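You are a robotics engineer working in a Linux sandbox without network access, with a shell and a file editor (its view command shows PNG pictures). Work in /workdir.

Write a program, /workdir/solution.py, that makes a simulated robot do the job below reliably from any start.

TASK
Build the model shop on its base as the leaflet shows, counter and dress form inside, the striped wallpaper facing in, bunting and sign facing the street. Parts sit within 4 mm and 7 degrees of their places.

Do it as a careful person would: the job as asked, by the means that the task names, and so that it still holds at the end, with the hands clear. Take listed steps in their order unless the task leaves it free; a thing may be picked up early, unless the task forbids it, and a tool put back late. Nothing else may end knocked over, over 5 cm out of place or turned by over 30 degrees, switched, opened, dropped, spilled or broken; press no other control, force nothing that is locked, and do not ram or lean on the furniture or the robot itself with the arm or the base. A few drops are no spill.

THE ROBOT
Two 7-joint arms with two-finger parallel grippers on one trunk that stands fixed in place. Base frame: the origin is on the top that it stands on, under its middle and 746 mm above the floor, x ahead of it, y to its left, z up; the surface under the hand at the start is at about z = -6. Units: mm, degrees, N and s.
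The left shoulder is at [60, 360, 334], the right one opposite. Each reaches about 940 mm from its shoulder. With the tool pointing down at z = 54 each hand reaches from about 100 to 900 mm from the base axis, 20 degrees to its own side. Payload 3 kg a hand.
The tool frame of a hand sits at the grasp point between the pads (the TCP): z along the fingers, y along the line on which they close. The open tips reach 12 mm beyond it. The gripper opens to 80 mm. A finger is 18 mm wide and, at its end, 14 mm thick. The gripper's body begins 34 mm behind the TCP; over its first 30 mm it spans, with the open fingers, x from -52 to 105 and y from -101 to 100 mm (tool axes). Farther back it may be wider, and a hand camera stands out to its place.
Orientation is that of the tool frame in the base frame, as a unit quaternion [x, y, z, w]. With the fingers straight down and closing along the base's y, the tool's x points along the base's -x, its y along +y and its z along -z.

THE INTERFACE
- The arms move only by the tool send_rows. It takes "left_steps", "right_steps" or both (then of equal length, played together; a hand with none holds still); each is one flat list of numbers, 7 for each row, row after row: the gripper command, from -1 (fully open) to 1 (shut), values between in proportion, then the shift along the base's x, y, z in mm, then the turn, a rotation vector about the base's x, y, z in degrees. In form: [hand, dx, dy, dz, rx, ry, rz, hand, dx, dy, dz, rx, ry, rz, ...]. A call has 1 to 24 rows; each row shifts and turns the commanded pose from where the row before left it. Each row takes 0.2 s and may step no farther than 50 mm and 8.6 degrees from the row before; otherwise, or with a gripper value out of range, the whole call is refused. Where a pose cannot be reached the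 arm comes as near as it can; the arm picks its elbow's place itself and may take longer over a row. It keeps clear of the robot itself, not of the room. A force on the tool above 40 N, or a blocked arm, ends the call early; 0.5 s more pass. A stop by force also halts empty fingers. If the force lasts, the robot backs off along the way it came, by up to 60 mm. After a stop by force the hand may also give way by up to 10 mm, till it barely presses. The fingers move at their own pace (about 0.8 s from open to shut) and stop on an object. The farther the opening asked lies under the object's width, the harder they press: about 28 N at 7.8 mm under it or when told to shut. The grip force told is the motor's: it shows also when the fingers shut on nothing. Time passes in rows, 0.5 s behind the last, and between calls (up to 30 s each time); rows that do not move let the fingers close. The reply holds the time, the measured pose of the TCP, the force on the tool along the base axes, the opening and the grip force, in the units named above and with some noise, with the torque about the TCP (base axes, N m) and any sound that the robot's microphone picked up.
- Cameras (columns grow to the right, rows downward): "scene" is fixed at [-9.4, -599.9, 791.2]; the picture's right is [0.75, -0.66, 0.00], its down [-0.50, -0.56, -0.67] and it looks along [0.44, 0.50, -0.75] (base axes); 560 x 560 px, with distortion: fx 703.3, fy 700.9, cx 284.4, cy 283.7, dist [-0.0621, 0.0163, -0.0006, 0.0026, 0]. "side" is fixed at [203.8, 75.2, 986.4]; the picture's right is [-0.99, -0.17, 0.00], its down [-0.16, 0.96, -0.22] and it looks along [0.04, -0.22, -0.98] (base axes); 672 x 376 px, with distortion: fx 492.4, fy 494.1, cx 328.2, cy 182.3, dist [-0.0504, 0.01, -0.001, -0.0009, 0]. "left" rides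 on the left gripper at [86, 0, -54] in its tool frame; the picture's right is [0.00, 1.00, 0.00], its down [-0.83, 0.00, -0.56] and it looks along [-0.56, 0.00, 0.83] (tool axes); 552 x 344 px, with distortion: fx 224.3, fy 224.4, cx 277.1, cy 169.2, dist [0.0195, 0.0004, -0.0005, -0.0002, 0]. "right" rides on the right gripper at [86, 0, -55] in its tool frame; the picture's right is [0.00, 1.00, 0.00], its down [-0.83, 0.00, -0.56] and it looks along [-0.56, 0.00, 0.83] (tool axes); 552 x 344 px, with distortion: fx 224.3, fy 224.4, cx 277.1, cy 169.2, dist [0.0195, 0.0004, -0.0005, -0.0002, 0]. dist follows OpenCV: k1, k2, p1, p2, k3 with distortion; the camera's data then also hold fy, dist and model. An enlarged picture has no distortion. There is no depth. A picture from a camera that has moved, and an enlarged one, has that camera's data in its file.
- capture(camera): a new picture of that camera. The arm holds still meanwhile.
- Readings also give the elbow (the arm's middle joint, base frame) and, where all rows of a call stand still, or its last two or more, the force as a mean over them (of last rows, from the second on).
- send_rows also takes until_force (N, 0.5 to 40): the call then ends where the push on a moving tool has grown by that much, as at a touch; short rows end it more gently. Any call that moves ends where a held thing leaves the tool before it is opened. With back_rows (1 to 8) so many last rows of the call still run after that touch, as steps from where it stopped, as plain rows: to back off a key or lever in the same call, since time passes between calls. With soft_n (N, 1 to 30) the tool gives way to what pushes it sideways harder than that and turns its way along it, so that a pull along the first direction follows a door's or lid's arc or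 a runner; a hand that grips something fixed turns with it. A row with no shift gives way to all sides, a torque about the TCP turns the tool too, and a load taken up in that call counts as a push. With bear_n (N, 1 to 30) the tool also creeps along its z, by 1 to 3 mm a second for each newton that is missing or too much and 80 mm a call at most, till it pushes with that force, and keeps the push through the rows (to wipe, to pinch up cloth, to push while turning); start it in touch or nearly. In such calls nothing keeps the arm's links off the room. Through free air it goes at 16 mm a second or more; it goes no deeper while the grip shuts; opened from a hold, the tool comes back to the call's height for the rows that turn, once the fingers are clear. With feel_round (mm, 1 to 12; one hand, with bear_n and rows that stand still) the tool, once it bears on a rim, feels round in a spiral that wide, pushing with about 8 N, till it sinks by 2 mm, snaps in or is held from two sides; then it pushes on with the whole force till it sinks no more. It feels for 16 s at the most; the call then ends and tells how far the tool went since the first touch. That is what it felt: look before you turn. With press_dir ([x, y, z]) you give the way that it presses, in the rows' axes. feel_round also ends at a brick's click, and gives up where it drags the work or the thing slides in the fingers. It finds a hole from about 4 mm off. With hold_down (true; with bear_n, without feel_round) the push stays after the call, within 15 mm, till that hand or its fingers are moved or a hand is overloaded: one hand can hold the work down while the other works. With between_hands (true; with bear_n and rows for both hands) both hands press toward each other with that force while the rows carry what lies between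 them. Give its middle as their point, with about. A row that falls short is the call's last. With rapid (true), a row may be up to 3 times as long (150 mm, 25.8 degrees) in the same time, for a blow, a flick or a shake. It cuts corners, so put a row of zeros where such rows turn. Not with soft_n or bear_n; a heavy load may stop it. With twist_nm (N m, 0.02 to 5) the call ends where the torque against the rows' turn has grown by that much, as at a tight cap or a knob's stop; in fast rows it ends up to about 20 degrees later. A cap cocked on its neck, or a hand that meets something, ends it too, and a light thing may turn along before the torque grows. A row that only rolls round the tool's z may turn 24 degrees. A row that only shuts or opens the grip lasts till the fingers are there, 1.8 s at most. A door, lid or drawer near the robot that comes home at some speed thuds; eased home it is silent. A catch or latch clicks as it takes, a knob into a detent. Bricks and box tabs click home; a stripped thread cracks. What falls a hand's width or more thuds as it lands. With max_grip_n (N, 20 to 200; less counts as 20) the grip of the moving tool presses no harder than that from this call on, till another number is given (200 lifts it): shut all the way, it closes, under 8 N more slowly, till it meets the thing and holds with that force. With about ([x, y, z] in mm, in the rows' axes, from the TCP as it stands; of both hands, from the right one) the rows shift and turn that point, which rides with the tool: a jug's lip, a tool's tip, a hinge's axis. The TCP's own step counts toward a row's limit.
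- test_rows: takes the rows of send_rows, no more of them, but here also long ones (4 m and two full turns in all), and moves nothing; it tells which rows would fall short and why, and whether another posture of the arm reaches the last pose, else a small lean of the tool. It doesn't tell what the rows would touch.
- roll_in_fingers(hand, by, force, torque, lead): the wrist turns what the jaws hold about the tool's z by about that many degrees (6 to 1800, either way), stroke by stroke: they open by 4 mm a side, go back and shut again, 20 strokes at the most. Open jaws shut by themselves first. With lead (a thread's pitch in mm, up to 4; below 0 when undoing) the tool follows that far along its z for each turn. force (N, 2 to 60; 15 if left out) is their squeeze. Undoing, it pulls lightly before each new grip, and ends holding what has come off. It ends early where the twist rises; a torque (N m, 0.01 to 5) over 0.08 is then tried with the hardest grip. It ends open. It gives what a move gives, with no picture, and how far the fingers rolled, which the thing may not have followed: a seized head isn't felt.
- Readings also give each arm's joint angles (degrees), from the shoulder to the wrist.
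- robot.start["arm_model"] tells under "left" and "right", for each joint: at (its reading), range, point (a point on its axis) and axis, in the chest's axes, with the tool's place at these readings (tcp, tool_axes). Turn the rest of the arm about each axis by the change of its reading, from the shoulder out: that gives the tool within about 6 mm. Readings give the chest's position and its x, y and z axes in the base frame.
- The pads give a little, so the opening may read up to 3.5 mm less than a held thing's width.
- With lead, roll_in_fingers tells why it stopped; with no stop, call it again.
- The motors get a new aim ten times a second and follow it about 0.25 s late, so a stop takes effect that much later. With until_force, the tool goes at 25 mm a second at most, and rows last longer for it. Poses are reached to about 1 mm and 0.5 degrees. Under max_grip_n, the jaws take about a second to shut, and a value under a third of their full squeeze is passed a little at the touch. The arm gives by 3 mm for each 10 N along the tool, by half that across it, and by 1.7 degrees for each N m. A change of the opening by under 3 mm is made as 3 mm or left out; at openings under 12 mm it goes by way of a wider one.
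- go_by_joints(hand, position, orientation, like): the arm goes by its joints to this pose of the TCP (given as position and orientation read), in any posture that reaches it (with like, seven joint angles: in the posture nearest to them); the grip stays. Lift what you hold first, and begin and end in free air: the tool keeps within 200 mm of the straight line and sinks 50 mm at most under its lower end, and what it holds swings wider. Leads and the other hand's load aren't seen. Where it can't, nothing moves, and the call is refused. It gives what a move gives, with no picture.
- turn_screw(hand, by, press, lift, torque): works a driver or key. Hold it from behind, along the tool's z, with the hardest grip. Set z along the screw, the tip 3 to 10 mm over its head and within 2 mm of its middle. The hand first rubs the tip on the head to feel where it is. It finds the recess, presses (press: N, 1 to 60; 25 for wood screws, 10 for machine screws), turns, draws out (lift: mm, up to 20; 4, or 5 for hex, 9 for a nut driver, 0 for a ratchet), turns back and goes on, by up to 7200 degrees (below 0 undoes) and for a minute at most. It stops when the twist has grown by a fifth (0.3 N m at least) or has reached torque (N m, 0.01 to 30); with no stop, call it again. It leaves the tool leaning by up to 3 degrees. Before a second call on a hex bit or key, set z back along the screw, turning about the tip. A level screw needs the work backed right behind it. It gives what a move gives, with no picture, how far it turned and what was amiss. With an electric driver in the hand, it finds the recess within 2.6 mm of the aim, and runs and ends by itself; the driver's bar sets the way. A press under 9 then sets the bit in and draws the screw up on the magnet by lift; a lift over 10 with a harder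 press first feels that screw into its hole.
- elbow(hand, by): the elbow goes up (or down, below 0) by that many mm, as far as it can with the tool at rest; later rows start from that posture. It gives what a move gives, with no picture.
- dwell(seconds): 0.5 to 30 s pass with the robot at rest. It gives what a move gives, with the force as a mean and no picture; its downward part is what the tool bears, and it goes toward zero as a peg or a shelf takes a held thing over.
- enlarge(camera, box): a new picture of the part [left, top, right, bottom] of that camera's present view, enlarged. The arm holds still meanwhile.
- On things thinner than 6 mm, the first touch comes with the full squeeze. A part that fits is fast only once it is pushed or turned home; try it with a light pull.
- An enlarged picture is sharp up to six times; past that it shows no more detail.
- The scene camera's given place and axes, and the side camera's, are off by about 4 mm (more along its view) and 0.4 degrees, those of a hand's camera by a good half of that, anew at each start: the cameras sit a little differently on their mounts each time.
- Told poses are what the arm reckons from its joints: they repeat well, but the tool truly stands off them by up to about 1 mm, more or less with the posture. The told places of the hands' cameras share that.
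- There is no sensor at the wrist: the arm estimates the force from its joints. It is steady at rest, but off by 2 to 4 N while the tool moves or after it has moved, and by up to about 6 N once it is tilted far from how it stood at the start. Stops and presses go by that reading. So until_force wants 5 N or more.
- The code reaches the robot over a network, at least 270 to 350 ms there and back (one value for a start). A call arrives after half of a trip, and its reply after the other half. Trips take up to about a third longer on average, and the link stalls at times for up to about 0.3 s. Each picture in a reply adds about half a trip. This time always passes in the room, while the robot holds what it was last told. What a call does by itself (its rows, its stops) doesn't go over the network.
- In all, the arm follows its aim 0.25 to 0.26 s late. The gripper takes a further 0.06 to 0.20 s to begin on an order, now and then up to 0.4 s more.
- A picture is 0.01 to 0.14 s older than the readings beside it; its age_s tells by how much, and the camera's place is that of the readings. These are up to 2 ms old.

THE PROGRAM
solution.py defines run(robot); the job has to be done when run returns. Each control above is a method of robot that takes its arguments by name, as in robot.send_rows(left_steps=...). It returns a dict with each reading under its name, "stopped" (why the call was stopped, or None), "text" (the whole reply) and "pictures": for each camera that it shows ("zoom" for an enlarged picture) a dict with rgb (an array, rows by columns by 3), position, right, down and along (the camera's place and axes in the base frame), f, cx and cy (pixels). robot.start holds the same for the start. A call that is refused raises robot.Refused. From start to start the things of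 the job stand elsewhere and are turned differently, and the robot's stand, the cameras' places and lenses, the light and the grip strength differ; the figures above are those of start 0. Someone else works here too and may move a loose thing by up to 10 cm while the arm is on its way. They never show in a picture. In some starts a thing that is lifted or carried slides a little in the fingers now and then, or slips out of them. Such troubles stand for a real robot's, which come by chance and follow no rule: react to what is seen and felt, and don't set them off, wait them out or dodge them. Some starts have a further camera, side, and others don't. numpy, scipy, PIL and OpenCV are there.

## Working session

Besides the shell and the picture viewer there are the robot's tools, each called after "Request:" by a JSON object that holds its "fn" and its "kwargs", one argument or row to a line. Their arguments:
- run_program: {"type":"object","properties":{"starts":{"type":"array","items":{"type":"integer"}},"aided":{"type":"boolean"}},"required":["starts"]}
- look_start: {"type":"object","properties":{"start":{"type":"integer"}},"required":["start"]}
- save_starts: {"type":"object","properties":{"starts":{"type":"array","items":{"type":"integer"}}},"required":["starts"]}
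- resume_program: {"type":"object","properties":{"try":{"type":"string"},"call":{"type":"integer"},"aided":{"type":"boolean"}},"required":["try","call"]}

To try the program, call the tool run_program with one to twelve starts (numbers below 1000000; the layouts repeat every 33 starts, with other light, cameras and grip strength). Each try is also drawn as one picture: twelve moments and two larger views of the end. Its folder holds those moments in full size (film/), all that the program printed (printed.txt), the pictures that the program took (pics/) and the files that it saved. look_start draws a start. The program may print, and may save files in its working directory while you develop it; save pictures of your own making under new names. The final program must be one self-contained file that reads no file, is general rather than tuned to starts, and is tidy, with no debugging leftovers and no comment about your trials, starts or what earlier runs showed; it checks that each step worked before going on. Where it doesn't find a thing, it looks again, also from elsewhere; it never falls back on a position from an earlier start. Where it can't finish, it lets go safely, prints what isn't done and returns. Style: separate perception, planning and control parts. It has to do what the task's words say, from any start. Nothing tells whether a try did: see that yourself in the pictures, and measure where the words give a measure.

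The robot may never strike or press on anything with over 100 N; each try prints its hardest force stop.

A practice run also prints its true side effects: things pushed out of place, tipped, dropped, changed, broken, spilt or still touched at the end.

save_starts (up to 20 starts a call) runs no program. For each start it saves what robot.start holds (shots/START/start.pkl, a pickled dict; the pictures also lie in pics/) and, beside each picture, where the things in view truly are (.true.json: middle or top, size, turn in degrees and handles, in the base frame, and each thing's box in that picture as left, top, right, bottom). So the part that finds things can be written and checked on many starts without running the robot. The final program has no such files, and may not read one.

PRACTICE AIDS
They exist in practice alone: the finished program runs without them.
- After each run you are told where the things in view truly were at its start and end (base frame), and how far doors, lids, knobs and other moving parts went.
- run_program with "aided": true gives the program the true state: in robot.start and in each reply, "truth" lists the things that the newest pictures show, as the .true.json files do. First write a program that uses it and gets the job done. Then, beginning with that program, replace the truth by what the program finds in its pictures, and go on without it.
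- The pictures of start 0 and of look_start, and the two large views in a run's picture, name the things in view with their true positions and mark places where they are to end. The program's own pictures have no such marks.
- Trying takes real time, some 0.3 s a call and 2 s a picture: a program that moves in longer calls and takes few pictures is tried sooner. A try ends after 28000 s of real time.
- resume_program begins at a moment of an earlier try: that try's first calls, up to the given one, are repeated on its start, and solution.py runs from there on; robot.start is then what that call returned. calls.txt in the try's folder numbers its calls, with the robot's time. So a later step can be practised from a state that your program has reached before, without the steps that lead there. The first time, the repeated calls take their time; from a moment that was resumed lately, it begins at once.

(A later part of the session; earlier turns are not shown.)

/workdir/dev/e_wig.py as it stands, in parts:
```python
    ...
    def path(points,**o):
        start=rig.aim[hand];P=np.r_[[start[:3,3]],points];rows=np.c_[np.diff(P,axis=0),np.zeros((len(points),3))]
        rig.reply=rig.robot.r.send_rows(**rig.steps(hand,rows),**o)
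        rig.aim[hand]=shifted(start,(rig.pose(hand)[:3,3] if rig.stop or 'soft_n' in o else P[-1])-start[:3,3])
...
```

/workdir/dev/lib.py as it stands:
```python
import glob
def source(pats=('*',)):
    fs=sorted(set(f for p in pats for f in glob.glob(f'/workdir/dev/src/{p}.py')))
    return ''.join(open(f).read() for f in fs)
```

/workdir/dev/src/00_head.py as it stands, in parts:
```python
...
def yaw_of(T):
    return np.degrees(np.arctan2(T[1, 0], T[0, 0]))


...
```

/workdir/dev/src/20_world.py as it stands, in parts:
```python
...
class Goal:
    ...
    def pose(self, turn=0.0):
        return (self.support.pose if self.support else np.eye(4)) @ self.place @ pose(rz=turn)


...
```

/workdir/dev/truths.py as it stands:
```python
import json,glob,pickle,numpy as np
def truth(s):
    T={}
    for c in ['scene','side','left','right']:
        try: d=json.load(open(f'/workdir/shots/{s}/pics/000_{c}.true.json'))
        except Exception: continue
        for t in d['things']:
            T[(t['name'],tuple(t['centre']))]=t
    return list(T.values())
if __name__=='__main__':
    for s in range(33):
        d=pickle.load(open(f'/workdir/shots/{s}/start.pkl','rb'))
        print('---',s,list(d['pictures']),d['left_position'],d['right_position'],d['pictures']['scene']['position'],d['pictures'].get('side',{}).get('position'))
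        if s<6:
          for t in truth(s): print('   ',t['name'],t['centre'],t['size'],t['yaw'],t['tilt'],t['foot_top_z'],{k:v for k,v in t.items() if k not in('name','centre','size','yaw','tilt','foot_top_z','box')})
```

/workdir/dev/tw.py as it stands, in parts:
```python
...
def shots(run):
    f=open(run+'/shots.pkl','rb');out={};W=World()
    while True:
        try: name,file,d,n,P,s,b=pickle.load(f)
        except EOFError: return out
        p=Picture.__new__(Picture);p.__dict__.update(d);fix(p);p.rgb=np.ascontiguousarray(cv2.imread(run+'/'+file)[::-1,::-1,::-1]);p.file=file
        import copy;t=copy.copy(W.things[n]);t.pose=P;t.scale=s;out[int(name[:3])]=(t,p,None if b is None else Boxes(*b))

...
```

Request:
{"fn": "run_program", "kwargs": {
  "starts": [122,123,124,125,126,127],
  "aided": true
}}

```text
start 122: the program ran to its end; ended at 1109 s after 702 calls; force stops 0; side effects: none; picture: runs/051_start122/film.png
truly, at the start (base frame, mm): shop base middle [186.0, -192.0, 2.0], turned -164.0 degrees; shop counter middle [298.0, -310.0, 11.0], turned -1.0 degrees; dress form stand middle [569.0, 64.0, 18.0], turned -149.0 degrees; dress form middle [393.0, -325.0, 12.0], turned -115.0 degrees; long shop wall middle [464.0, 63.0, 42.0], turned -82.0 degrees; short shop wall middle [314.0, 90.0, 42.0], turned -82.0 degrees; short shop wall middle [375.0, 2.0, 42.0], turned -82.0 degrees; gate panel middle [362.0, 92.0, 42.0], turned -82.0 degrees; window panel middle [416.0, 56.0, 42.0], turned -82.0 degrees; shop roof middle [446.0, -162.0, 4.0], turned 27.0 degrees; shop sign middle [268.0, 73.0, 18.0], turned -82.0 degrees; chimney middle [164.0, -71.0, 12.0], turned 20.0 degrees; rose pot middle [452.0, -66.0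, 11.0], turned 155.0 degrees; rose pot middle [551.0, -265.0, 11.0], turned -3.0 degrees; street lamp middle [280.0, -12.0, 45.0], turned -82.0 degrees; book cover middle [380.0, -549.0, 8.0], turned -84.0 degrees
truly, at the end (base frame, mm): shop base middle [235.0, -178.0, 2.0], turned 168.0 degrees; shop counter middle [261.0, -212.0, 16.0], turned -12.0 degrees; dress form stand middle [201.0, -193.0, 23.0], turned 113.0 degrees; dress form middle [201.0, -193.0, 49.0], turned -131.0 degrees; long shop wall middle [224.0, -228.0, 42.0], turned 168.0 degrees; short shop wall middle [306.0, -218.0, 42.0], turned 77.0 degrees; short shop wall middle [154.0, -185.0, 42.0], turned -102.0 degrees; gate panel middle [286.0, -186.0, 42.0], turned 168.0 degrees; window panel middle [207.0, -168.0, 42.0], turned 168.0 degrees; shop roof middle [230.0, -200.0, 88.0], turned 167.0 degrees; shop sign middle [247.0, -186.0, 106.0], turned 168.0 degrees; chimney middle [171.0, -198.0, 106.0], turned -13.0 degrees; rose pot middle [325.0, -158.0, 16.0], turned -167.0 degrees; rose pot middle [262.0, -144.0, 16.0], turned -59.0 degrees; street lamp middle [162.0, -120.0, 45.0], turned 3.0 degrees; spacer strip middle [292.0, -707.0, 6.0], turned 6.0 degrees
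BAD [] 0

start 123: the program ran to its end; ended at 1257 s after 738 calls; force stops 0; side effects: none; picture: runs/051_start123/film.png
truly, at the start (base frame, mm): shop base middle [301.0, -247.0, 6.0], turned -89.0 degrees; shop counter middle [73.0, -219.0, 15.0], turned -146.0 degrees; dress form stand middle [485.0, -210.0, 21.0], turned 161.0 degrees; dress form middle [329.0, -404.0, 16.0], turned -125.0 degrees; long shop wall middle [458.0, 30.0, 45.0], turned -75.0 degrees; short shop wall middle [311.0, 38.0, 45.0], turned -75.0 degrees; short shop wall middle [381.0, -39.0, 45.0], turned -75.0 degrees; gate panel middle [357.0, 45.0, 45.0], turned -75.0 degrees; window panel middle [413.0, 18.0, 45.0], turned -75.0 degrees; shop roof middle [467.0, -327.0, 8.0], turned 44.0 degrees; shop sign middle [269.0, 16.0, 21.0], turned -75.0 degrees; chimney middle [147.0, -494.0, 16.0], turned 146.0 degrees; rose pot middle [191.0, -168.0, 15.0], turned 65.0 degrees; rose pot middle [150.0, -450.0, 15.0], turned 163.0 degrees; street lamp middle [291.0, -64.0, 48.0], turned -75.0 degrees; book page middle [382.0, -610.0, 12.0], turned -90.0 degrees
truly, at the end (base frame, mm): shop base middle [351.0, -226.0, 6.0], turned -90.0 degrees; shop counter middle [378.0, -194.0, 20.0], turned -90.0 degrees; dress form stand middle [372.0, -254.0, 27.0], turned -159.0 degrees; dress form middle [372.0, -254.0, 52.0], turned -66.0 degrees; long shop wall middle [399.0, -225.0, 45.0], turned -90.0 degrees; short shop wall middle [373.0, -150.0, 45.0], turned -180.0 degrees; short shop wall middle [374.0, -301.0, 45.0], turned 0.0 degrees; gate panel middle [347.0, -176.0, 45.0], turned -90.0 degrees; window panel middle [348.0, -254.0, 45.0], turned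 -90.0 degrees; shop roof middle [374.0, -226.0, 90.0], turned -90.0 degrees; shop sign middle [357.0, -213.0, 107.0], turned -90.0 degrees; chimney middle [384.0, -283.0, 107.0], turned -90.0 degrees; rose pot middle [313.0, -207.0, 20.0], turned -120.0 degrees; rose pot middle [313.0, -145.0, 20.0], turned 11.0 degrees; street lamp middle [312.0, -306.0, 48.0], turned 45.0 degrees; spacer strip middle [195.0, -713.0, 11.0], turned 0.0 degrees
BAD [] 0

start 124: the program ran to its end; ended at 936 s after 565 calls; force stops 0; side effects: none; picture: runs/051_start124/film.png
truly, at the start (base frame, mm): shop base middle [165.0, -135.0, 6.0], turned 173.0 degrees; shop counter middle [257.0, -370.0, 14.0], turned -67.0 degrees; dress form stand middle [460.0, -277.0, 20.0], turned -120.0 degrees; dress form middle [328.0, -267.0, 15.0], turned -174.0 degrees; long shop wall middle [406.0, 88.0, 41.0], turned -92.0 degrees; short shop wall middle [281.0, 134.0, 41.0], turned -92.0 degrees; short shop wall middle [320.0, 48.0, 41.0], turned -92.0 degrees; gate panel middle [323.0, 128.0, 41.0], turned -92.0 degrees; window panel middle [364.0, 89.0, 41.0], turned -92.0 degrees; shop roof middle [422.0, -123.0, 8.0], turned 7.0 degrees; shop sign middle [239.0, 126.0, 20.0], turned -92.0 degrees; chimney middle [358.0, -338.0, 14.0], turned -170.0 degrees; rose pot middle [252.0, -283.0, 14.0], turned 33.0 degrees; rose pot middle [307.0, -325.0, 14.0], turned 90.0 degrees; street lamp middle [236.0, 51.0, 44.0], turned -92.0 degrees; shop leaflet middle [675.0, -78.0, 129.0], turned -87.0 degrees
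truly, at the end (base frame, mm): shop base middle [163.0, -134.0, 6.0], turned 174.0 degrees; shop counter middle [189.0, -161.0, 19.0], turned -6.0 degrees; dress form stand middle [136.0, -149.0, 24.0], turned -151.0 degrees; dress form middle [136.0, -149.0, 47.0], turned 124.0 degrees; long shop wall middle [159.0, -177.0, 41.0], turned 174.0 degrees; short shop wall middle [229.0, -162.0, 41.0], turned 83.0 degrees; short shop wall middle [94.0, -147.0, 41.0], turned -97.0 degrees; gate panel middle [208.0, -136.0, 41.0], turned 173.0 degrees; window panel middle [138.0, -128.0, 41.0], turned 174.0 degrees; shop roof middle [161.0, -154.0, 81.0], turned 173.0 degrees; shop sign middle [174.0, -141.0, 97.0], turned 174.0 degrees; chimney middle [109.0, -157.0, 96.0], turned 173.0 degrees; rose pot middle [184.0, -102.0, 18.0], turned 96.0 degrees; rose pot middle [240.0, -108.0, 18.0], turned 88.0 degrees; street lamp middle [95.0, -91.0, 44.0], turned 144.0 degrees; spacer strip middle [224.0, -723.0, 11.0], turned 3.0 degrees
BAD [] 0

start 125: the program ran to its end; ended at 1217 s after 718 calls; force stops 0; side effects: none; picture: runs/051_start125/film.png
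truly, at the start (base frame, mm): shop base middle [180.0, -155.0, 3.0], turned -75.0 degrees; shop counter middle [321.0, -336.0, 12.0], turned -125.0 degrees; dress form stand middle [476.0, -111.0, 18.0], turned 5.0 degrees; dress form middle [315.0, -147.0, 13.0], turned -99.0 degrees; long shop wall middle [430.0, 97.0, 42.0], turned -76.0 degrees; short shop wall middle [285.0, 109.0, 42.0], turned -76.0 degrees; short shop wall middle [352.0, 30.0, 42.0], turned -76.0 degrees; gate panel middle [331.0, 115.0, 42.0], turned -76.0 degrees; window panel middle [385.0, 86.0, 42.0], turned -76.0 degrees; shop roof middle [473.0, -276.0, 5.0], turned 84.0 degrees; shop sign middle [242.0, 88.0, 18.0], turned -76.0 degrees; chimney middle [320.0, -90.0, 12.0], turned 19.0 degrees; rose pot middle [342.0, -258.0, 11.0], turned -95.0 degrees; rose pot middle [163.0, -318.0, 11.0], turned 176.0 degrees; street lamp middle [262.0, 8.0, 45.0], turned -76.0 degrees; book page middle [346.0, -555.0, 10.0], turned -95.0 degrees
truly, at the end (base frame, mm): shop base middle [178.0, -130.0, 3.0], turned 168.0 degrees; shop counter middle [203.0, -162.0, 17.0], turned 168.0 degrees; dress form stand middle [146.0, -144.0, 23.0], turned -58.0 degrees; dress form middle [146.0, -144.0, 48.0], turned -170.0 degrees; long shop wall middle [168.0, -177.0, 42.0], turned 168.0 degrees; short shop wall middle [247.0, -167.0, 42.0], turned 78.0 degrees; short shop wall middle [100.0, -137.0, 42.0], turned -102.0 degrees; gate panel middle [227.0, -137.0, 42.0], turned 168.0 degrees; window panel middle [151.0, -121.0, 42.0], turned 168.0 degrees; shop roof middle [174.0, -152.0, 86.0], turned 168.0 degrees; shop sign middle [189.0, -138.0, 103.0], turned 169.0 degrees; chimney middle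 [117.0, -151.0, 103.0], turned 79.0 degrees; rose pot middle [264.0, -110.0, 16.0], turned -89.0 degrees; rose pot middle [204.0, -97.0, 16.0], turned -63.0 degrees; street lamp middle [108.0, -75.0, 45.0], turned -147.0 degrees; book back board middle [279.0, -740.0, 19.0], turned -95.0 degrees
BAD [] 0

start 126: the program ran to its end; ended at 1177 s after 701 calls; force stops 0; side effects: none; picture: runs/051_start126/film.png
truly, at the start (base frame, mm): shop base middle [285.0, -164.0, 6.0], turned -94.0 degrees; shop counter middle [245.0, -387.0, 15.0], turned 135.0 degrees; dress form stand middle [362.0, -387.0, 21.0], turned -66.0 degrees; dress form middle [410.0, -290.0, 15.0], turned -42.0 degrees; long shop wall middle [461.0, 21.0, 44.0], turned -118.0 degrees; short shop wall middle [361.0, 128.0, 44.0], turned -118.0 degrees; short shop wall middle [358.0, 25.0, 44.0], turned -118.0 degrees; gate panel middle [400.0, 101.0, 44.0], turned -118.0 degrees; window panel middle [421.0, 43.0, 44.0], turned -118.0 degrees; shop roof middle [448.0, -174.0, 8.0], turned 147.0 degrees; shop sign middle [316.0, 141.0, 21.0], turned -118.0 degrees; chimney middle [201.0, -314.0, 15.0], turned -103.0 degrees; rose pot middle [172.0, -155.0, 14.0], turned 53.0 degrees; rose pot middle [179.0, -97.0, 14.0], turned 54.0 degrees; street lamp middle [277.0, 68.0, 47.0], turned -118.0 degrees; wall rack middle [380.0, 65.0, 6.0], turned -118.0 degrees
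truly, at the end (base frame, mm): shop base middle [335.0, -189.0, 6.0], turned -167.0 degrees; shop counter middle [371.0, -208.0, 20.0], turned 12.0 degrees; dress form stand middle [311.0, -215.0, 26.0], turned -118.0 degrees; dress form middle [311.0, -215.0, 51.0], turned -24.0 degrees; long shop wall middle [346.0, -236.0, 44.0], turned -167.0 degrees; short shop wall middle [413.0, -195.0, 44.0], turned 102.0 degrees; short shop wall middle [267.0, -227.0, 44.0], turned -77.0 degrees; gate panel middle [382.0, -175.0, 44.0], turned -167.0 degrees; window panel middle [306.0, -192.0, 44.0], turned -167.0 degrees; shop roof middle [340.0, -211.0, 89.0], turned -167.0 degrees; shop sign middle [348.0, -192.0, 106.0], turned -167.0 degrees; chimney middle [287.0, -233.0, 105.0], turned -77.0 degrees; rose pot middle [405.0, -135.0, 19.0], turned 35.0 degrees; rose pot middle [345.0, -148.0, 19.0], turned 87.0 degrees; street lamp middle [248.0, -168.0, 47.0], turned -167.0 degrees; book back board middle [291.0, -737.0, 22.0], turned -94.0 degrees
BAD [] 0

start 127: the program ran to its end; ended at 1828 s after 1011 calls; force stops 0; side effects: none; picture: runs/051_start127/film.png
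truly, at the start (base frame, mm): shop base middle [239.0, -374.0, 1.0], turned 173.0 degrees; shop counter middle [460.0, -564.0, 10.0], turned 145.0 degrees; dress form stand middle [112.0, -154.0, 16.0], turned 155.0 degrees; dress form middle [250.0, -269.0, 10.0], turned -25.0 degrees; long shop wall middle [478.0, -133.0, 39.0], turned -114.0 degrees; short shop wall middle [371.0, -36.0, 39.0], turned -114.0 degrees; short shop wall middle [375.0, -138.0, 39.0], turned -114.0 degrees; gate panel middle [410.0, -59.0, 39.0], turned -114.0 degrees; window panel middle [436.0, -115.0, 39.0], turned -114.0 degrees; shop roof middle [367.0, -267.0, 3.0], turned -7.0 degrees; shop sign middle [325.0, -27.0, 16.0], turned -114.0 degrees; chimney middle [94.0, -501.0, 10.0], turned 174.0 degrees; rose pot middle [329.0, -514.0, 9.0], turned -120.0 degrees; rose pot middle [374.0, -336.0, 9.0], turned 131.0 degrees; street lamp middle [292.0, -101.0, 42.0], turned -114.0 degrees; rose leaflet middle [705.0, 203.0, 123.0], turned -95.0 degrees
truly, at the end (base frame, mm): shop base middle [264.0, -227.0, 1.0], turned 160.0 degrees; shop counter middle [283.0, -262.0, 15.0], turned -21.0 degrees; dress form stand middle [230.0, -236.0, 21.0], turned -168.0 degrees; dress form middle [230.0, -236.0, 46.0], turned 67.0 degrees; long shop wall middle [247.0, -272.0, 39.0], turned 160.0 degrees; short shop wall middle [326.0, -274.0, 39.0], turned 70.0 degrees; short shop wall middle [186.0, -222.0, 39.0], turned -110.0 degrees; gate panel middle [311.0, -241.0, 39.0], turned 160.0 degrees; window panel middle [238.0, -215.0, 39.0], turned 160.0 degrees; shop roof middle [256.0, -248.0, 83.0], turned 160.0 degrees; shop sign middle [273.0, -237.0, 100.0], turned 160.0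 degrees; chimney middle [200.0, -238.0, 100.0], turned -20.0 degrees; rose pot middle [293.0, -199.0, 14.0], turned -48.0 degrees; rose pot middle [351.0, -219.0, 14.0], turned -160.0 degrees; street lamp middle [202.0, -164.0, 42.0], turned -114.0 degrees; book cover middle [262.0, -711.0, 7.0], turned -95.0 degrees
BAD [] 0
```

```bash
cd /workdir && python3 dev/lg.py '05[01]_*' | cut -c1-170 | head -120
```

```text
# 050_start116
 <right camera does not show base clearly> c4 E:left 0.95 t0
263 counter left 2.8 L12.0: ^308 DROP314 <counter LOST> w6 c7 E:coun 1.13 t180
366 rescue counter right 1.5 33.2 [ 0. -0. 11.]: ^384
387 handover counter left 6.8: S
# 050_start117
 CAL (1,-8,4 t0) <right camera does not show base clearly> CAL (-3,-3,4 t0) c4 E:left 1.07 t0 S:stan 0.62/0.44 c5 E:stan 0.89 t0
355 stand right 3.1 L-22.0: ^380 DROP386 <stand LOST> w7 c8 E:stan 0.83 t91 c9 E:stan 0.34 t143 (-119,-206,-24 t90) c10 E:stan 0.33 t120 (-119,-208,-18 t90) c11 E:stan 0.
519 rescue stand left 3.4 12.7 [ 0. 7. -2.]: ^545
549 handover stand right 8.1:
837 window left 1.6 L0.0: ^854 [073_win 0.68/56 (-1,-0,-10 t3)] <blocked at 17.46> <window does not go home> S
# 050_start118
 CAL (3,-3,3 t0) c3 E:left 1.05 t0 S:stan 0.79/0.49
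# 050_start119
 CAL (-3,4,-3 t0) c3 E:left 1.04 t0
824 lamp right 1.3 L0.0: ^840 S p10 p9 S p9 p10 p8 p1
1073 middle pot left 4.6 L30.0: ^1089 p9 p0 [201_lef 0.44/84]
# 050_start120
 CAL (-1,-0,5 t0) c3 E:left 1.02 t0
# 050_start121
 CAL (1,3,2 t0) c3 E:left 1.00 t0
617 gate left 0.8 L0.0: ^632 p0 [095_win 0.41/49]
# 051_start122
 <left camera does not show base clearly> CAL (-2,0,2 t0) S:left 0.82/0.71 (-0,-3,0 t0) c5 E:left 1.02 t0 S:midd 0.71/0.62 c6 E:midd 0.96 t0 S:chim 0.77/0.53 (-0,-3,1 t0)
# 051_start123
 CAL (-5,-4,5 t0) <right camera does not show base clearly> CAL (-6,3,5 t0) c4 E:left 0.95 t1 c5 E:midd 0.95 t3
286 counter left 5.7 L22.0: <UNREACHED left hand would fall short: row 6 (row 6: the arm would meet the robot's body; s> <left hand does not reach [ 72. -218. 29.]>
318 counter left 8.7 L22.0: <UNREACHED left hand would fall short: row 6 (row 6: the arm would meet the robot's body; s> <left hand does not reach [ 72. -218. 29.]>
323 counter left 8.8 L-40.0: [003_cou 0.44/72] ^340 p8 p-1
691 gate left 0.7 L0.0: ^707 p0 [094_win 0.44/49]
817 chimney right 11.1 L-40 to None: ^836 <NOVIEW 2> p-0
# 051_start124
 CAL (-1,-8,5 t0) c3 E:left 0.93 t1
# 051_start125
 CAL (-2,-2,2 t0) c3 E:left 1.00 t0 S:stan 0.78/0.40
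342 middle pot right 13.6 L-58 to None: [016_mid 0.80/197 (-1,0,-3 t0)] ^360 S p0
454 dress form left 0.8 L0 to stand: [035_dre 0.00/268 (28,-84,-0 t0)] <dress form LOST> w7 c8 E:dres 1.03 t1
732 window left 1.8 L0.0: ^747 S [076_win 0.76/49 (4,-1,-8 t7)] <blocked at 20.34> <window does not go home> S
1132 middle pot right 3.8 L30.0: [167_mid 0.82/107 (-2,1,-2 t0)] ^1155 p-0
# 051_start126
 CAL (-2,1,5 t0) c3 E:left 0.94 t1
# 051_start127
340 roof left 4.5 L-22 to None: ^360 <blocked at 7.32> <roof does not go home>
464 roof left 2.5 L12 to None: ^487 <blocked at 9.73> <roof does not go home>
594 roof left 3 L12 to None: ^613 <blocked at 6.10> <roof does not go home>
1330 chimney right 9.6 L-50 to None: ^1350 <NOVIEW 2> p0
1483 lamp left 0.7 L0.0: <lamp LOST> w7 c8 E:lamp 1.07 t11
1560 rescue lamp left 9.7 16.9 [ 0. 0. 86.]: ^1606
1609 lamp left 0.3 L-0.2: S [220_lam 0.79/108 (-1,-2,-3 t1)] p12 [222_lam 0.79/109 (-1,-2,-2 t1)] p12 [224_lam 0.78/108 (-1,-2,-3 t1)] p0
```

```bash
cd /workdir && sed -n '1,400p' runs/051_start127/log.txt | awk '$1>=335 && $1<=760' | cut -c1-220
```

```text
   340   fit 020_dress_form 0.76/127 [-1.03 -0.67  0.37  0.02 -0.02  0.  ] true-est [ 0.  -0.3 -0.8] tilt 0
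   340   fit 021_dress_form 0.91/129 [ 0.57 -0.26  0.73 -0.41 -0.99  0.  ] true-est [-0.3 -0.3 -1.1] tilt 0
   340 confirm dress form 0.905
   340 ==== roof left 4.568 lean -22.0 to None
   351   fit 022_roof 1.00/116 [ 0.12 -0.25  0.11 -0.    0.   -0.04] true-est [ 0.9 -0.1  0.1] tilt 0
   354   fit 023_roof 1.00/232 [ 0.12  0.04  0.09 -0.01 -0.03  0.  ] true-est [ 0.8 -0.2  0.1] tilt 0
   357   fit 024_roof 1.00/212 [ 0.09  0.04  0.14 -0.03 -0.04 -0.01] true-est [ 0.7 -0.2  0.1] tilt 0
   360 shut 58.4 59.066 [-1.  -2.2  0.8]
   360 lift
   368   fit 025_roof 0.97/93 [ 0.05  0.28 -0.02 -0.02  0.14 -0.01] true-est [0.  0.6 0.4] tilt 0
   380   fit 026_roof 0.86/359 [-0.02 -0.    0.04  0.01 -0.08  0.    0.16 -0.11  0.01  0.33  0.21 -0.32] true-est [ 0.  -0.3  0.4] tilt 0
   380   fit 027_roof 0.86/359 [-0.02 -0.    0.04  0.01 -0.08  0.    0.16 -0.11  0.01  0.33  0.21 -0.32] true-est [ 0.  -0.3  0.4] tilt 0
   380   fit 028_roof 0.86/359 [-0.02 -0.    0.04  0.01 -0.08  0.    0.16 -0.11  0.01  0.33  0.21 -0.32] true-est [ 0.  -0.3  0.4] tilt 0
   380 inspected 0.891 [-0.   -0.    0.04] [-0.07 -0.04  0.  ]
   400   REPLY send_rows ['stopped in row 9 (left hand): the fo']
   400 blocked at 7.321
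   400 TROUBLE the roof does not go home
   415   fit 029_roof 0.81/342 [ 0.01  0.01  0.03  0.04  0.01 -0.    0.29 -0.11 -0.31 -0.04 -0.2   0.  ] true-est [ 0.2 -0.1 -0.2] tilt 0
   415   fit 030_roof 0.81/342 [ 0.01  0.01  0.03  0.04  0.01 -0.    0.29 -0.11 -0.31 -0.04 -0.2   0.  ] true-est [ 0.2 -0.1 -0.2] tilt 0
   415   fit 031_roof 0.81/342 [ 0.01  0.01  0.03  0.04  0.01 -0.    0.29 -0.11 -0.31 -0.04 -0.2   0.  ] true-est [ 0.2 -0.1 -0.2] tilt 0
   415 inspected 0.869 [0.02 0.   0.03] [ 0.03 -0.03 -0.  ]
   425 ==== roof left 0.621 lean -21.782 to None
   428   fit 032_roof 0.96/93 [ 0.01 -0.02 -0.05 -0.01  0.04 -0.01] true-est [0.  0.1 0.3] tilt 0
   438   fit 033_roof 0.77/359 [-0.    0.01  0.02 -0.01 -0.01  0.01  0.12  0.02 -0.25  0.06 -0.16 -0.2 ] true-est [0.1 0.  0.2] tilt 0
   438   fit 034_roof 0.77/359 [-0.    0.01  0.02 -0.01 -0.01  0.01  0.12  0.02 -0.25  0.06 -0.16 -0.2 ] true-est [0.1 0.  0.2] tilt 0
   438   fit 035_roof 0.77/359 [-0.    0.01  0.02 -0.01 -0.01  0.01  0.12  0.02 -0.25  0.06 -0.16 -0.2 ] true-est [0.1 0.  0.2] tilt 0
   438 inspected 0.824 [0.   0.   0.02] [-0.02  0.    0.01]
   454   fit 036_roof 0.97/93 [ 0.   -0.01 -0.    0.01  0.01 -0.02] true-est [-0.   0.1 -0.4] tilt 0
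   458   REPLY send_rows ['stopped in row 7 (left hand): the fo']
   458 pushed 0 6.0 0.312 [-0.52 -0.16]
   464   fit 037_roof 1.00/116 [-0.24 -0.32 -0.09  0.01  0.01 -0.18] true-est [ 0.2 -0.7  0.3] tilt 0
   464   fit 038_roof 1.00/116 [ 0.08  0.05  0.11 -0.13 -0.21 -0.03] true-est [ 0.3 -0.7  0.1] tilt 0
   464 confirm roof 1.0
   464 ==== roof left 2.579 lean 12.0 to None
   478   fit 039_roof 1.00/100 [ 0.01 -0.31  0.02 -0.01 -0.02 -0.04] true-est [ 0.2 -0.4  0.2] tilt 0
   481   fit 040_roof 1.00/204 [ 0.05  0.02  0.16 -0.   -0.03 -0.02] true-est [ 0.2 -0.4  0.1] tilt 0
   484   fit 041_roof 1.00/244 [-0.22  0.16  0.27 -0.03 -0.01 -0.03] true-est [ 0.4 -0.6 -0. ] tilt 0
   487 shut 58.4 59.066 [-0.3 -2.6  0.6]
   487 lift
   495   fit 042_roof 0.94/137 [ 0.34  0.51  0.23 -0.02  0.03  0.01] true-est [ 0.5  0.  -0.4] tilt 0
   511   fit 043_roof 0.80/425 [-0.    0.01  0.01 -0.   -0.01  0.   -0.4   0.16 -0.37 -0.3  -0.08  0.17] true-est [ 0.5  0.2 -0.4] tilt 0
   511   fit 044_roof 0.80/425 [-0.    0.01  0.01 -0.   -0.01  0.   -0.4   0.16 -0.37 -0.3  -0.08  0.17] true-est [ 0.5  0.2 -0.4] tilt 0
   511   fit 045_roof 0.80/425 [-0.    0.01  0.01 -0.   -0.01  0.   -0.4   0.16 -0.37 -0.3  -0.08  0.17] true-est [ 0.5  0.2 -0.4] tilt 0
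   511 inspected 0.837 [-0.   -0.    0.01] [0.01 0.01 0.  ]
   527   REPLY send_rows ['stopped in row 8 (left hand): the fo']
   527 blocked at 9.738
   527 TROUBLE the roof does not go home
   546   fit 046_roof 0.80/427 [ 0.03 -0.01  0.01  0.    0.24 -0.02 -0.37  0.07  0.03 -0.31 -0.04  0.41] true-est [ 0.9  0.2 -0.7] tilt 0
   546   fit 047_roof 0.80/427 [ 0.03 -0.01  0.01  0.    0.24 -0.02 -0.37  0.07  0.03 -0.31 -0.04  0.41] true-est [ 0.9  0.2 -0.7] tilt 0
   546   fit 048_roof 0.80/427 [ 0.03 -0.01  0.01  0.    0.24 -0.02 -0.37  0.07  0.03 -0.31 -0.04  0.41] true-est [ 0.9  0.2 -0.7] tilt 0
   546 inspected 0.841 [ 0.04 -0.02  0.01] [-0.15 -0.19 -0.02]
   553 ==== roof left 0.578 lean 12.424 to None
   557   fit 049_roof 0.96/137 [ 0.    0.   -0.   -0.    0.01 -0.01] true-est [ 0.7 -0.2 -0.7] tilt 0
   567 GO off 7.724 None [ -12.   -4.    7.  143.   17.   74. -180.] [-3.8, -4.3, -0.4, 143.2, 16.4, 73.3, -179.2]
   569   fit 050_roof 0.78/416 [ 0.01 -0.   -0.    0.03 -0.03  0.02 -0.32  0.27 -0.07 -0.31 -0.01  0.06] true-est [ 0.7 -0.2  0.2] tilt 0
   569   fit 051_roof 0.78/416 [ 0.01 -0.   -0.    0.03 -0.03  0.02 -0.32  0.27 -0.07 -0.31 -0.01  0.06] true-est [ 0.7 -0.2  0.2] tilt 0
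   569   fit 052_roof 0.78/416 [ 0.01 -0.   -0.    0.03 -0.03  0.02 -0.32  0.27 -0.07 -0.31 -0.01  0.06] true-est [ 0.7 -0.2  0.2] tilt 0
   569 inspected 0.814 [-0.02  0.01 -0.  ] [-0.01  0.05  0.02]
   584   fit 053_roof 1.00/137 [-0.    0.02  0.04 -0.09 -0.01 -0.04] true-est [ 0.6 -0.4 -0. ] tilt 0
   588   REPLY send_rows ['stopped in row 6 (left hand): the fo']
   588 pushed 0 6.0 0.196 [-0.68  0.1 ]
   594   fit 054_roof 1.00/100 [-0.52  0.07  0.25  0.   -0.    0.04] true-est [ 0.5 -0.1 -0. ] tilt 0
   594   fit 055_roof 1.00/100 [-0.02 -0.07  0.18 -0.07 -0.   -0.  ] true-est [ 0.5 -0.1  0.1] tilt 0
   594 confirm roof 1.0
   594 ==== roof left 3.08 lean 12.0 to None
   604   fit 056_roof 1.00/140 [-0.13 -0.01  0.11  0.01  0.03 -0.01] true-est [ 0.6 -0.1  0.1] tilt 0
   607   fit 057_roof 1.00/280 [0.16 0.07 0.11 0.05 0.02 0.  ] true-est [ 0.5 -0.1  0.1] tilt 0
   610   fit 058_roof 0.99/280 [ 0.09 -0.12  0.15 -0.01  0.05 -0.01] true-est [ 0.4 -0.   0.1] tilt 0
   613 shut 58.4 59.066 [ 0.4 -2.1 -0.4]
   613 lift
   621   fit 059_roof 0.98/138 [-0.28 -0.29  0.36 -0.14  0.06  0.07] true-est [ 0.6 -0.3 -0.6] tilt 0
   636   fit 060_roof 0.83/383 [ 0.02 -0.03  0.04  0.02 -0.04  0.02 -0.1   0.29  0.18 -0.12  0.13  0.29] true-est [ 0.6 -0.1  0.3] tilt 0
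   636   fit 061_roof 0.83/383 [ 0.02 -0.03  0.04  0.02 -0.04  0.02 -0.1   0.29  0.18 -0.12  0.13  0.29] true-est [ 0.6 -0.1  0.3] tilt 0
   636   fit 062_roof 0.83/383 [ 0.02 -0.03  0.04  0.02 -0.04  0.02 -0.1   0.29  0.18 -0.12  0.13  0.29] true-est [ 0.6 -0.1  0.3] tilt 0
   636 inspected 0.893 [-0.01  0.03  0.06] [0.01 0.04 0.02]
   653   REPLY send_rows ['stopped in row 9 (left hand): the fo']
   653 blocked at 6.103
   653 TROUBLE the roof does not go home
   670   fit 063_roof 0.82/379 [ 0.    0.03  0.07 -0.14  0.02 -0.   -0.4   0.54  0.25 -0.27  0.43  0.36] true-est [ 0.9 -0.3 -0.7] tilt 0
   670   fit 064_roof 0.82/379 [ 0.    0.03  0.07 -0.14  0.02 -0.   -0.4   0.54  0.25 -0.27  0.43  0.36] true-est [ 0.9 -0.3 -0.7] tilt 0
   670   fit 065_roof 0.82/379 [ 0.    0.03  0.07 -0.14  0.02 -0.   -0.4   0.54  0.25 -0.27  0.43  0.36] true-est [ 0.9 -0.3 -0.7] tilt 0
   670 inspected 0.885 [0.01 0.   0.06] [ 0.1  -0.09 -0.  ]
   677 ==== roof left 0.602 lean 11.866 to None
   681   fit 066_roof 0.95/138 [-0.03 -0.    0.03 -0.02  0.01 -0.04] true-est [ 0.1 -0.4  0.1] tilt 0
   694   fit 067_roof 0.73/413 [-0.01 -0.   -0.01  0.02 -0.    0.04 -0.13  0.44  0.28 -0.28 -0.    0.58] true-est [ 0.2 -0.3 -1.1] tilt 0
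   694   fit 068_roof 0.73/413 [-0.01 -0.   -0.01  0.02 -0.    0.04 -0.13  0.44  0.28 -0.28 -0.    0.58] true-est [ 0.2 -0.3 -1.1] tilt 0
   694   fit 069_roof 0.73/413 [-0.01 -0.   -0.01  0.02 -0.    0.04 -0.13  0.44  0.28 -0.28 -0.    0.58] true-est [ 0.2 -0.3 -1.1] tilt 0
   694 inspected 0.814 [-0.   -0.01 -0.01] [-0.01  0.01  0.04]
   710   fit 070_roof 1.00/138 [ 0.03  0.01  0.02 -0.   -0.01 -0.04] true-est [ 0.9 -0.5  0.2] tilt 0
   714   REPLY send_rows ['stopped in row 6 (left hand): the fo']
   714 pushed 0 6.0 0.305 [-0.61 -0.33]
   719   fit 071_roof 1.00/140 [-0.19  0.19  0.03 -0.    0.01 -0.01] true-est [ 0.2 -0.2  0.2] tilt 0
   719   fit 072_roof 1.00/140 [ 0.07  0.01 -0.04  0.12  0.02  0.01] true-est [ 0.2 -0.2  0.3] tilt 0
   719 confirm roof 1.0
   719 ==== roof left 2.872 lean -12.0 to None
   734   fit 073_roof 1.00/116 [0.01 0.1  0.01 0.01 0.01 0.01] true-est [ 0.2 -0.3  0.2] tilt 0
   737   fit 074_roof 1.00/220 [ 0.16  0.11  0.01  0.03  0.01 -0.01] true-est [ 0.  -0.4  0.2] tilt 0
   740   fit 075_roof 1.00/194 [ 0.31 -0.03 -0.04  0.05  0.05  0.01] true-est [-0.3 -0.4  0.3] tilt 0
   743 shut 58.4 59.066 [-0.2  0.   0.8]
   743 lift
   751   fit 076_roof 0.97/88 [-0.12 -0.26  0.11 -0.02  0.12 -0.06] true-est [ 0.   0.6 -0.4] tilt 0
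```

View /workdir/runs/051_start127/film.png

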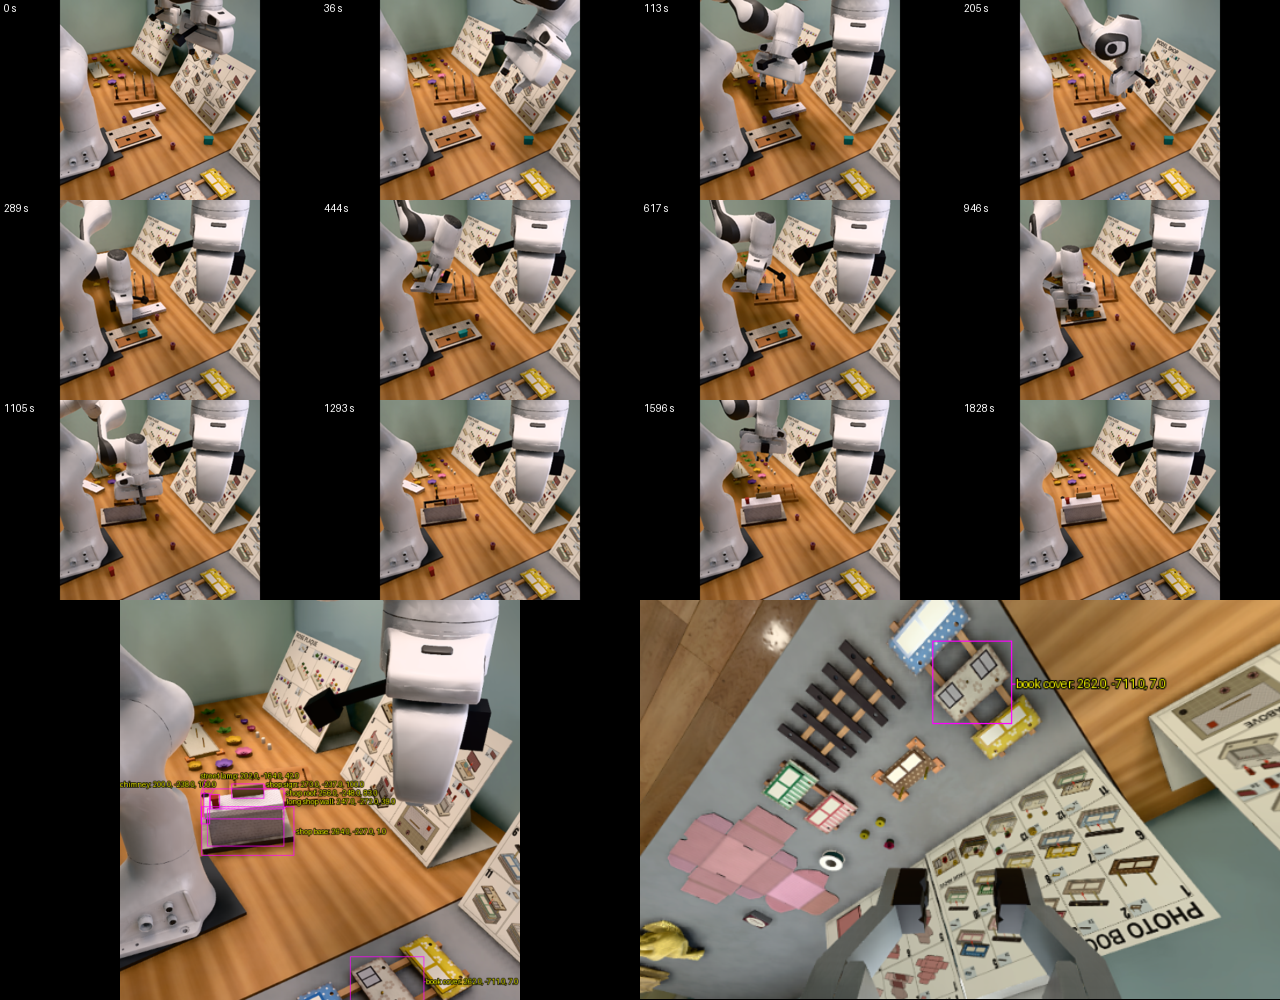

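```bash
cd /workdir && awk '$1>=743 && $1<=830' runs/051_start127/log.txt | cut -c1-200; cat dev/show.py; python3 - <<'E'
import sys; sys.path.insert(0,'dev')
exec(open('dev/env.py').read())
S=shots('runs/051_start127')
for k in (22,25,32,36,37,42,49,53,54,59,66,70,71,76,77,80,81):
    t,p,b=S[k]; print(k,t.name,t.pose[:3,3].round(),round(yaw_of(t.pose)))
E
grep -n '' runs/051_start127/calls.txt | awk -F'[ :]+' 'NR>1' | sed -n '205,232p' | cut -c1-220
```

```text
   743 shut 58.4 59.066 [-0.2  0.   0.8]
   743 lift
   751   fit 076_roof 0.97/88 [-0.12 -0.26  0.11 -0.02  0.12 -0.06] true-est [ 0.   0.6 -0.4] tilt 0
   761   fit 077_roof 0.92/331 [-0.02 -0.01  0.04  0.05 -0.05  0.01  0.27 -0.24 -0.18  0.28 -0.16 -0.35] true-est [ 0.1  0.7 -0.4] tilt 0
   761   fit 078_roof 0.92/331 [-0.02 -0.01  0.04  0.05 -0.05  0.01  0.27 -0.24 -0.18  0.28 -0.16 -0.35] true-est [ 0.1  0.7 -0.4] tilt 0
   761   fit 079_roof 0.92/331 [-0.02 -0.01  0.04  0.05 -0.05  0.01  0.27 -0.24 -0.18  0.28 -0.16 -0.35] true-est [ 0.1  0.7 -0.4] tilt 0
   761 inspected 0.918 [-0.    0.01  0.02] [-0.03 -0.06  0.01]
   779   fit 080_roof 0.97/88 [ 0.02 -0.02 -0.07 -0.    0.08 -0.02] true-est [-0.2  0.4  0.1] tilt 0
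   782   REPLY send_rows ['stopped in row 5 (left hand): the fo']
   782 pushed 0 6.0 0.259 [-0.02 -0.19]
   788   fit 081_roof 1.00/116 [-0.18  0.26 -0.02  0.02  0.   -0.14] true-est [ 0.2 -0.3  0.3] tilt 0
   788   fit 082_roof 1.00/116 [ 0.07  0.03  0.1  -0.08 -0.02  0.02] true-est [ 0.3 -0.3  0.1] tilt 0
   788 confirm roof 1.0
   788 ==== slide base [ 25. 150.] -15.0
   800   fit 083_base 0.98/361 [ 0.01 -0.02  0.11 -0.   -0.05 -0.05] true-est [ 0.2 -0.1  0.2] tilt 0
   803   fit 084_base 0.99/417 [-0.08 -0.13  0.29  0.03 -0.09  0.01] true-est [ 0.3 -0.  -0. ] tilt 0
   806   fit 085_base 0.99/361 [-0.14 -0.12 -0.02  0.01 -0.07  0.  ] true-est [0.4 0.1 0.3] tilt 0
   810 shut 17.1 18.331 [-0.6 -0.2  1.1]
exec(open('/workdir/dev/env.py').read())
S=shots(glob.glob('/workdir/runs/'+sys.argv[1]+'*')[0]);ims=[]
for a in sys.argv[2:]:
    ks=list(map(int,a.split('+')));p=S[ks[0]][1]
    im=draw([S[ks[0]][0]],p,S[ks[0]][2]).copy()
    for k in ks[1:]:
        o=draw([S[k][0]],p,S[k][2]);m=(o!=draw([],p)).any(-1);im[m]=o[m]
    cv2.putText(im,a+' '+S[ks[0]][0].name,(4,14),0,.5,(255,0,255),1,cv2.LINE_AA);ims.append(im)
sv(tile(ims,3 if len(ims)>4 or len(ims)==3 else 2))
22 roof [ 366. -267.   -6.] -7
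25 roof [220.  90. 130.] 113
32 roof [ 235. -210.  131.] 142
36 roof [ 235. -210.   -2.] 142
37 roof [ 235. -210.   -6.] 142
42 roof [220.  90. 130.] 142
49 roof [ 234. -210.  130.] 142
53 roof [ 235. -210.   -2.] 142
54 roof [ 234. -210.   -6.] 142
59 roof [219.  90. 130.] 142
66 roof [ 235. -210.  131.] 142
70 roof [ 235. -210.   -2.] 142
71 roof [ 235. -210.   -6.] 142
76 roof [220.  89. 130.] 112
77 roof [220.  89. 130.] 112
80 roof [220.  90.  -2.] 112
81 roof [220.  90.  -6.] 112
206:206 424.6 s go_by_joints
207:207 426.6 s go_by_joints
208:208 428.5 s go_by_joints
209:209 428.9 s enlarge
210:210 429.5 s enlarge
211:211 432.6 s go_by_joints
212:212 435.4 s go_by_joints
213:213 435.8 s enlarge
214:214 438.1 s go_by_joints
215:215 438.5 s enlarge
216:216 444.4 s go_by_joints
217:217 444.8 s test_rows
218:218 445.9 s send_rows
219:219 451.3 s send_rows
220:220 454.0 s send_rows
221:221 454.3 s enlarge
222:222 455.6 s send_rows
223:223 457.9 s send_rows
224:224 459.5 s send_rows
225:225 461.2 s send_rows
226:226 463.5 s send_rows
227:227 463.8 s enlarge
228:228 464.4 s enlarge
229:229 472.4 s send_rows
230:230 477.7 s go_by_joints
231:231 478.1 s test_rows
232:232 478.5 s enlarge
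233:233 480.6 s send_rows
```

```bash
cd /workdir && python3 dev/show.py 051_start127 25 42 59 76 80 81 && ls runs/051_start127 | head -20; ls runs/051_start127/pics | wc -l; sed -n '188,200p' runs/051_start127/calls.txt
```

```text
001_counter.jpg
002_counter.jpg
003_counter.jpg
004_counter.jpg
005_base.jpg
006_counter.jpg
007_base.jpg
008_counter.jpg
009_base.jpg
010_base.jpg
011_counter.jpg
012_dress_form.jpg
013_dress_form.jpg
014_dress_form.jpg
015_dress_form.jpg
016_dress_form.jpg
017_dress_form.jpg
018_dress_form.jpg
019_dress_form.jpg
020_dress_form.jpg
712
188 385.0 s go_by_joints
189 387.2 s go_by_joints
190 390.0 s go_by_joints
191 390.4 s test_rows
192 391.4 s send_rows
193 396.9 s send_rows
194 399.8 s send_rows
195 401.4 s send_rows
196 403.5 s send_rows
197 403.9 s enlarge
198 406.7 s go_by_joints
199 410.1 s go_by_joints
200 412.8 s go_by_joints
```

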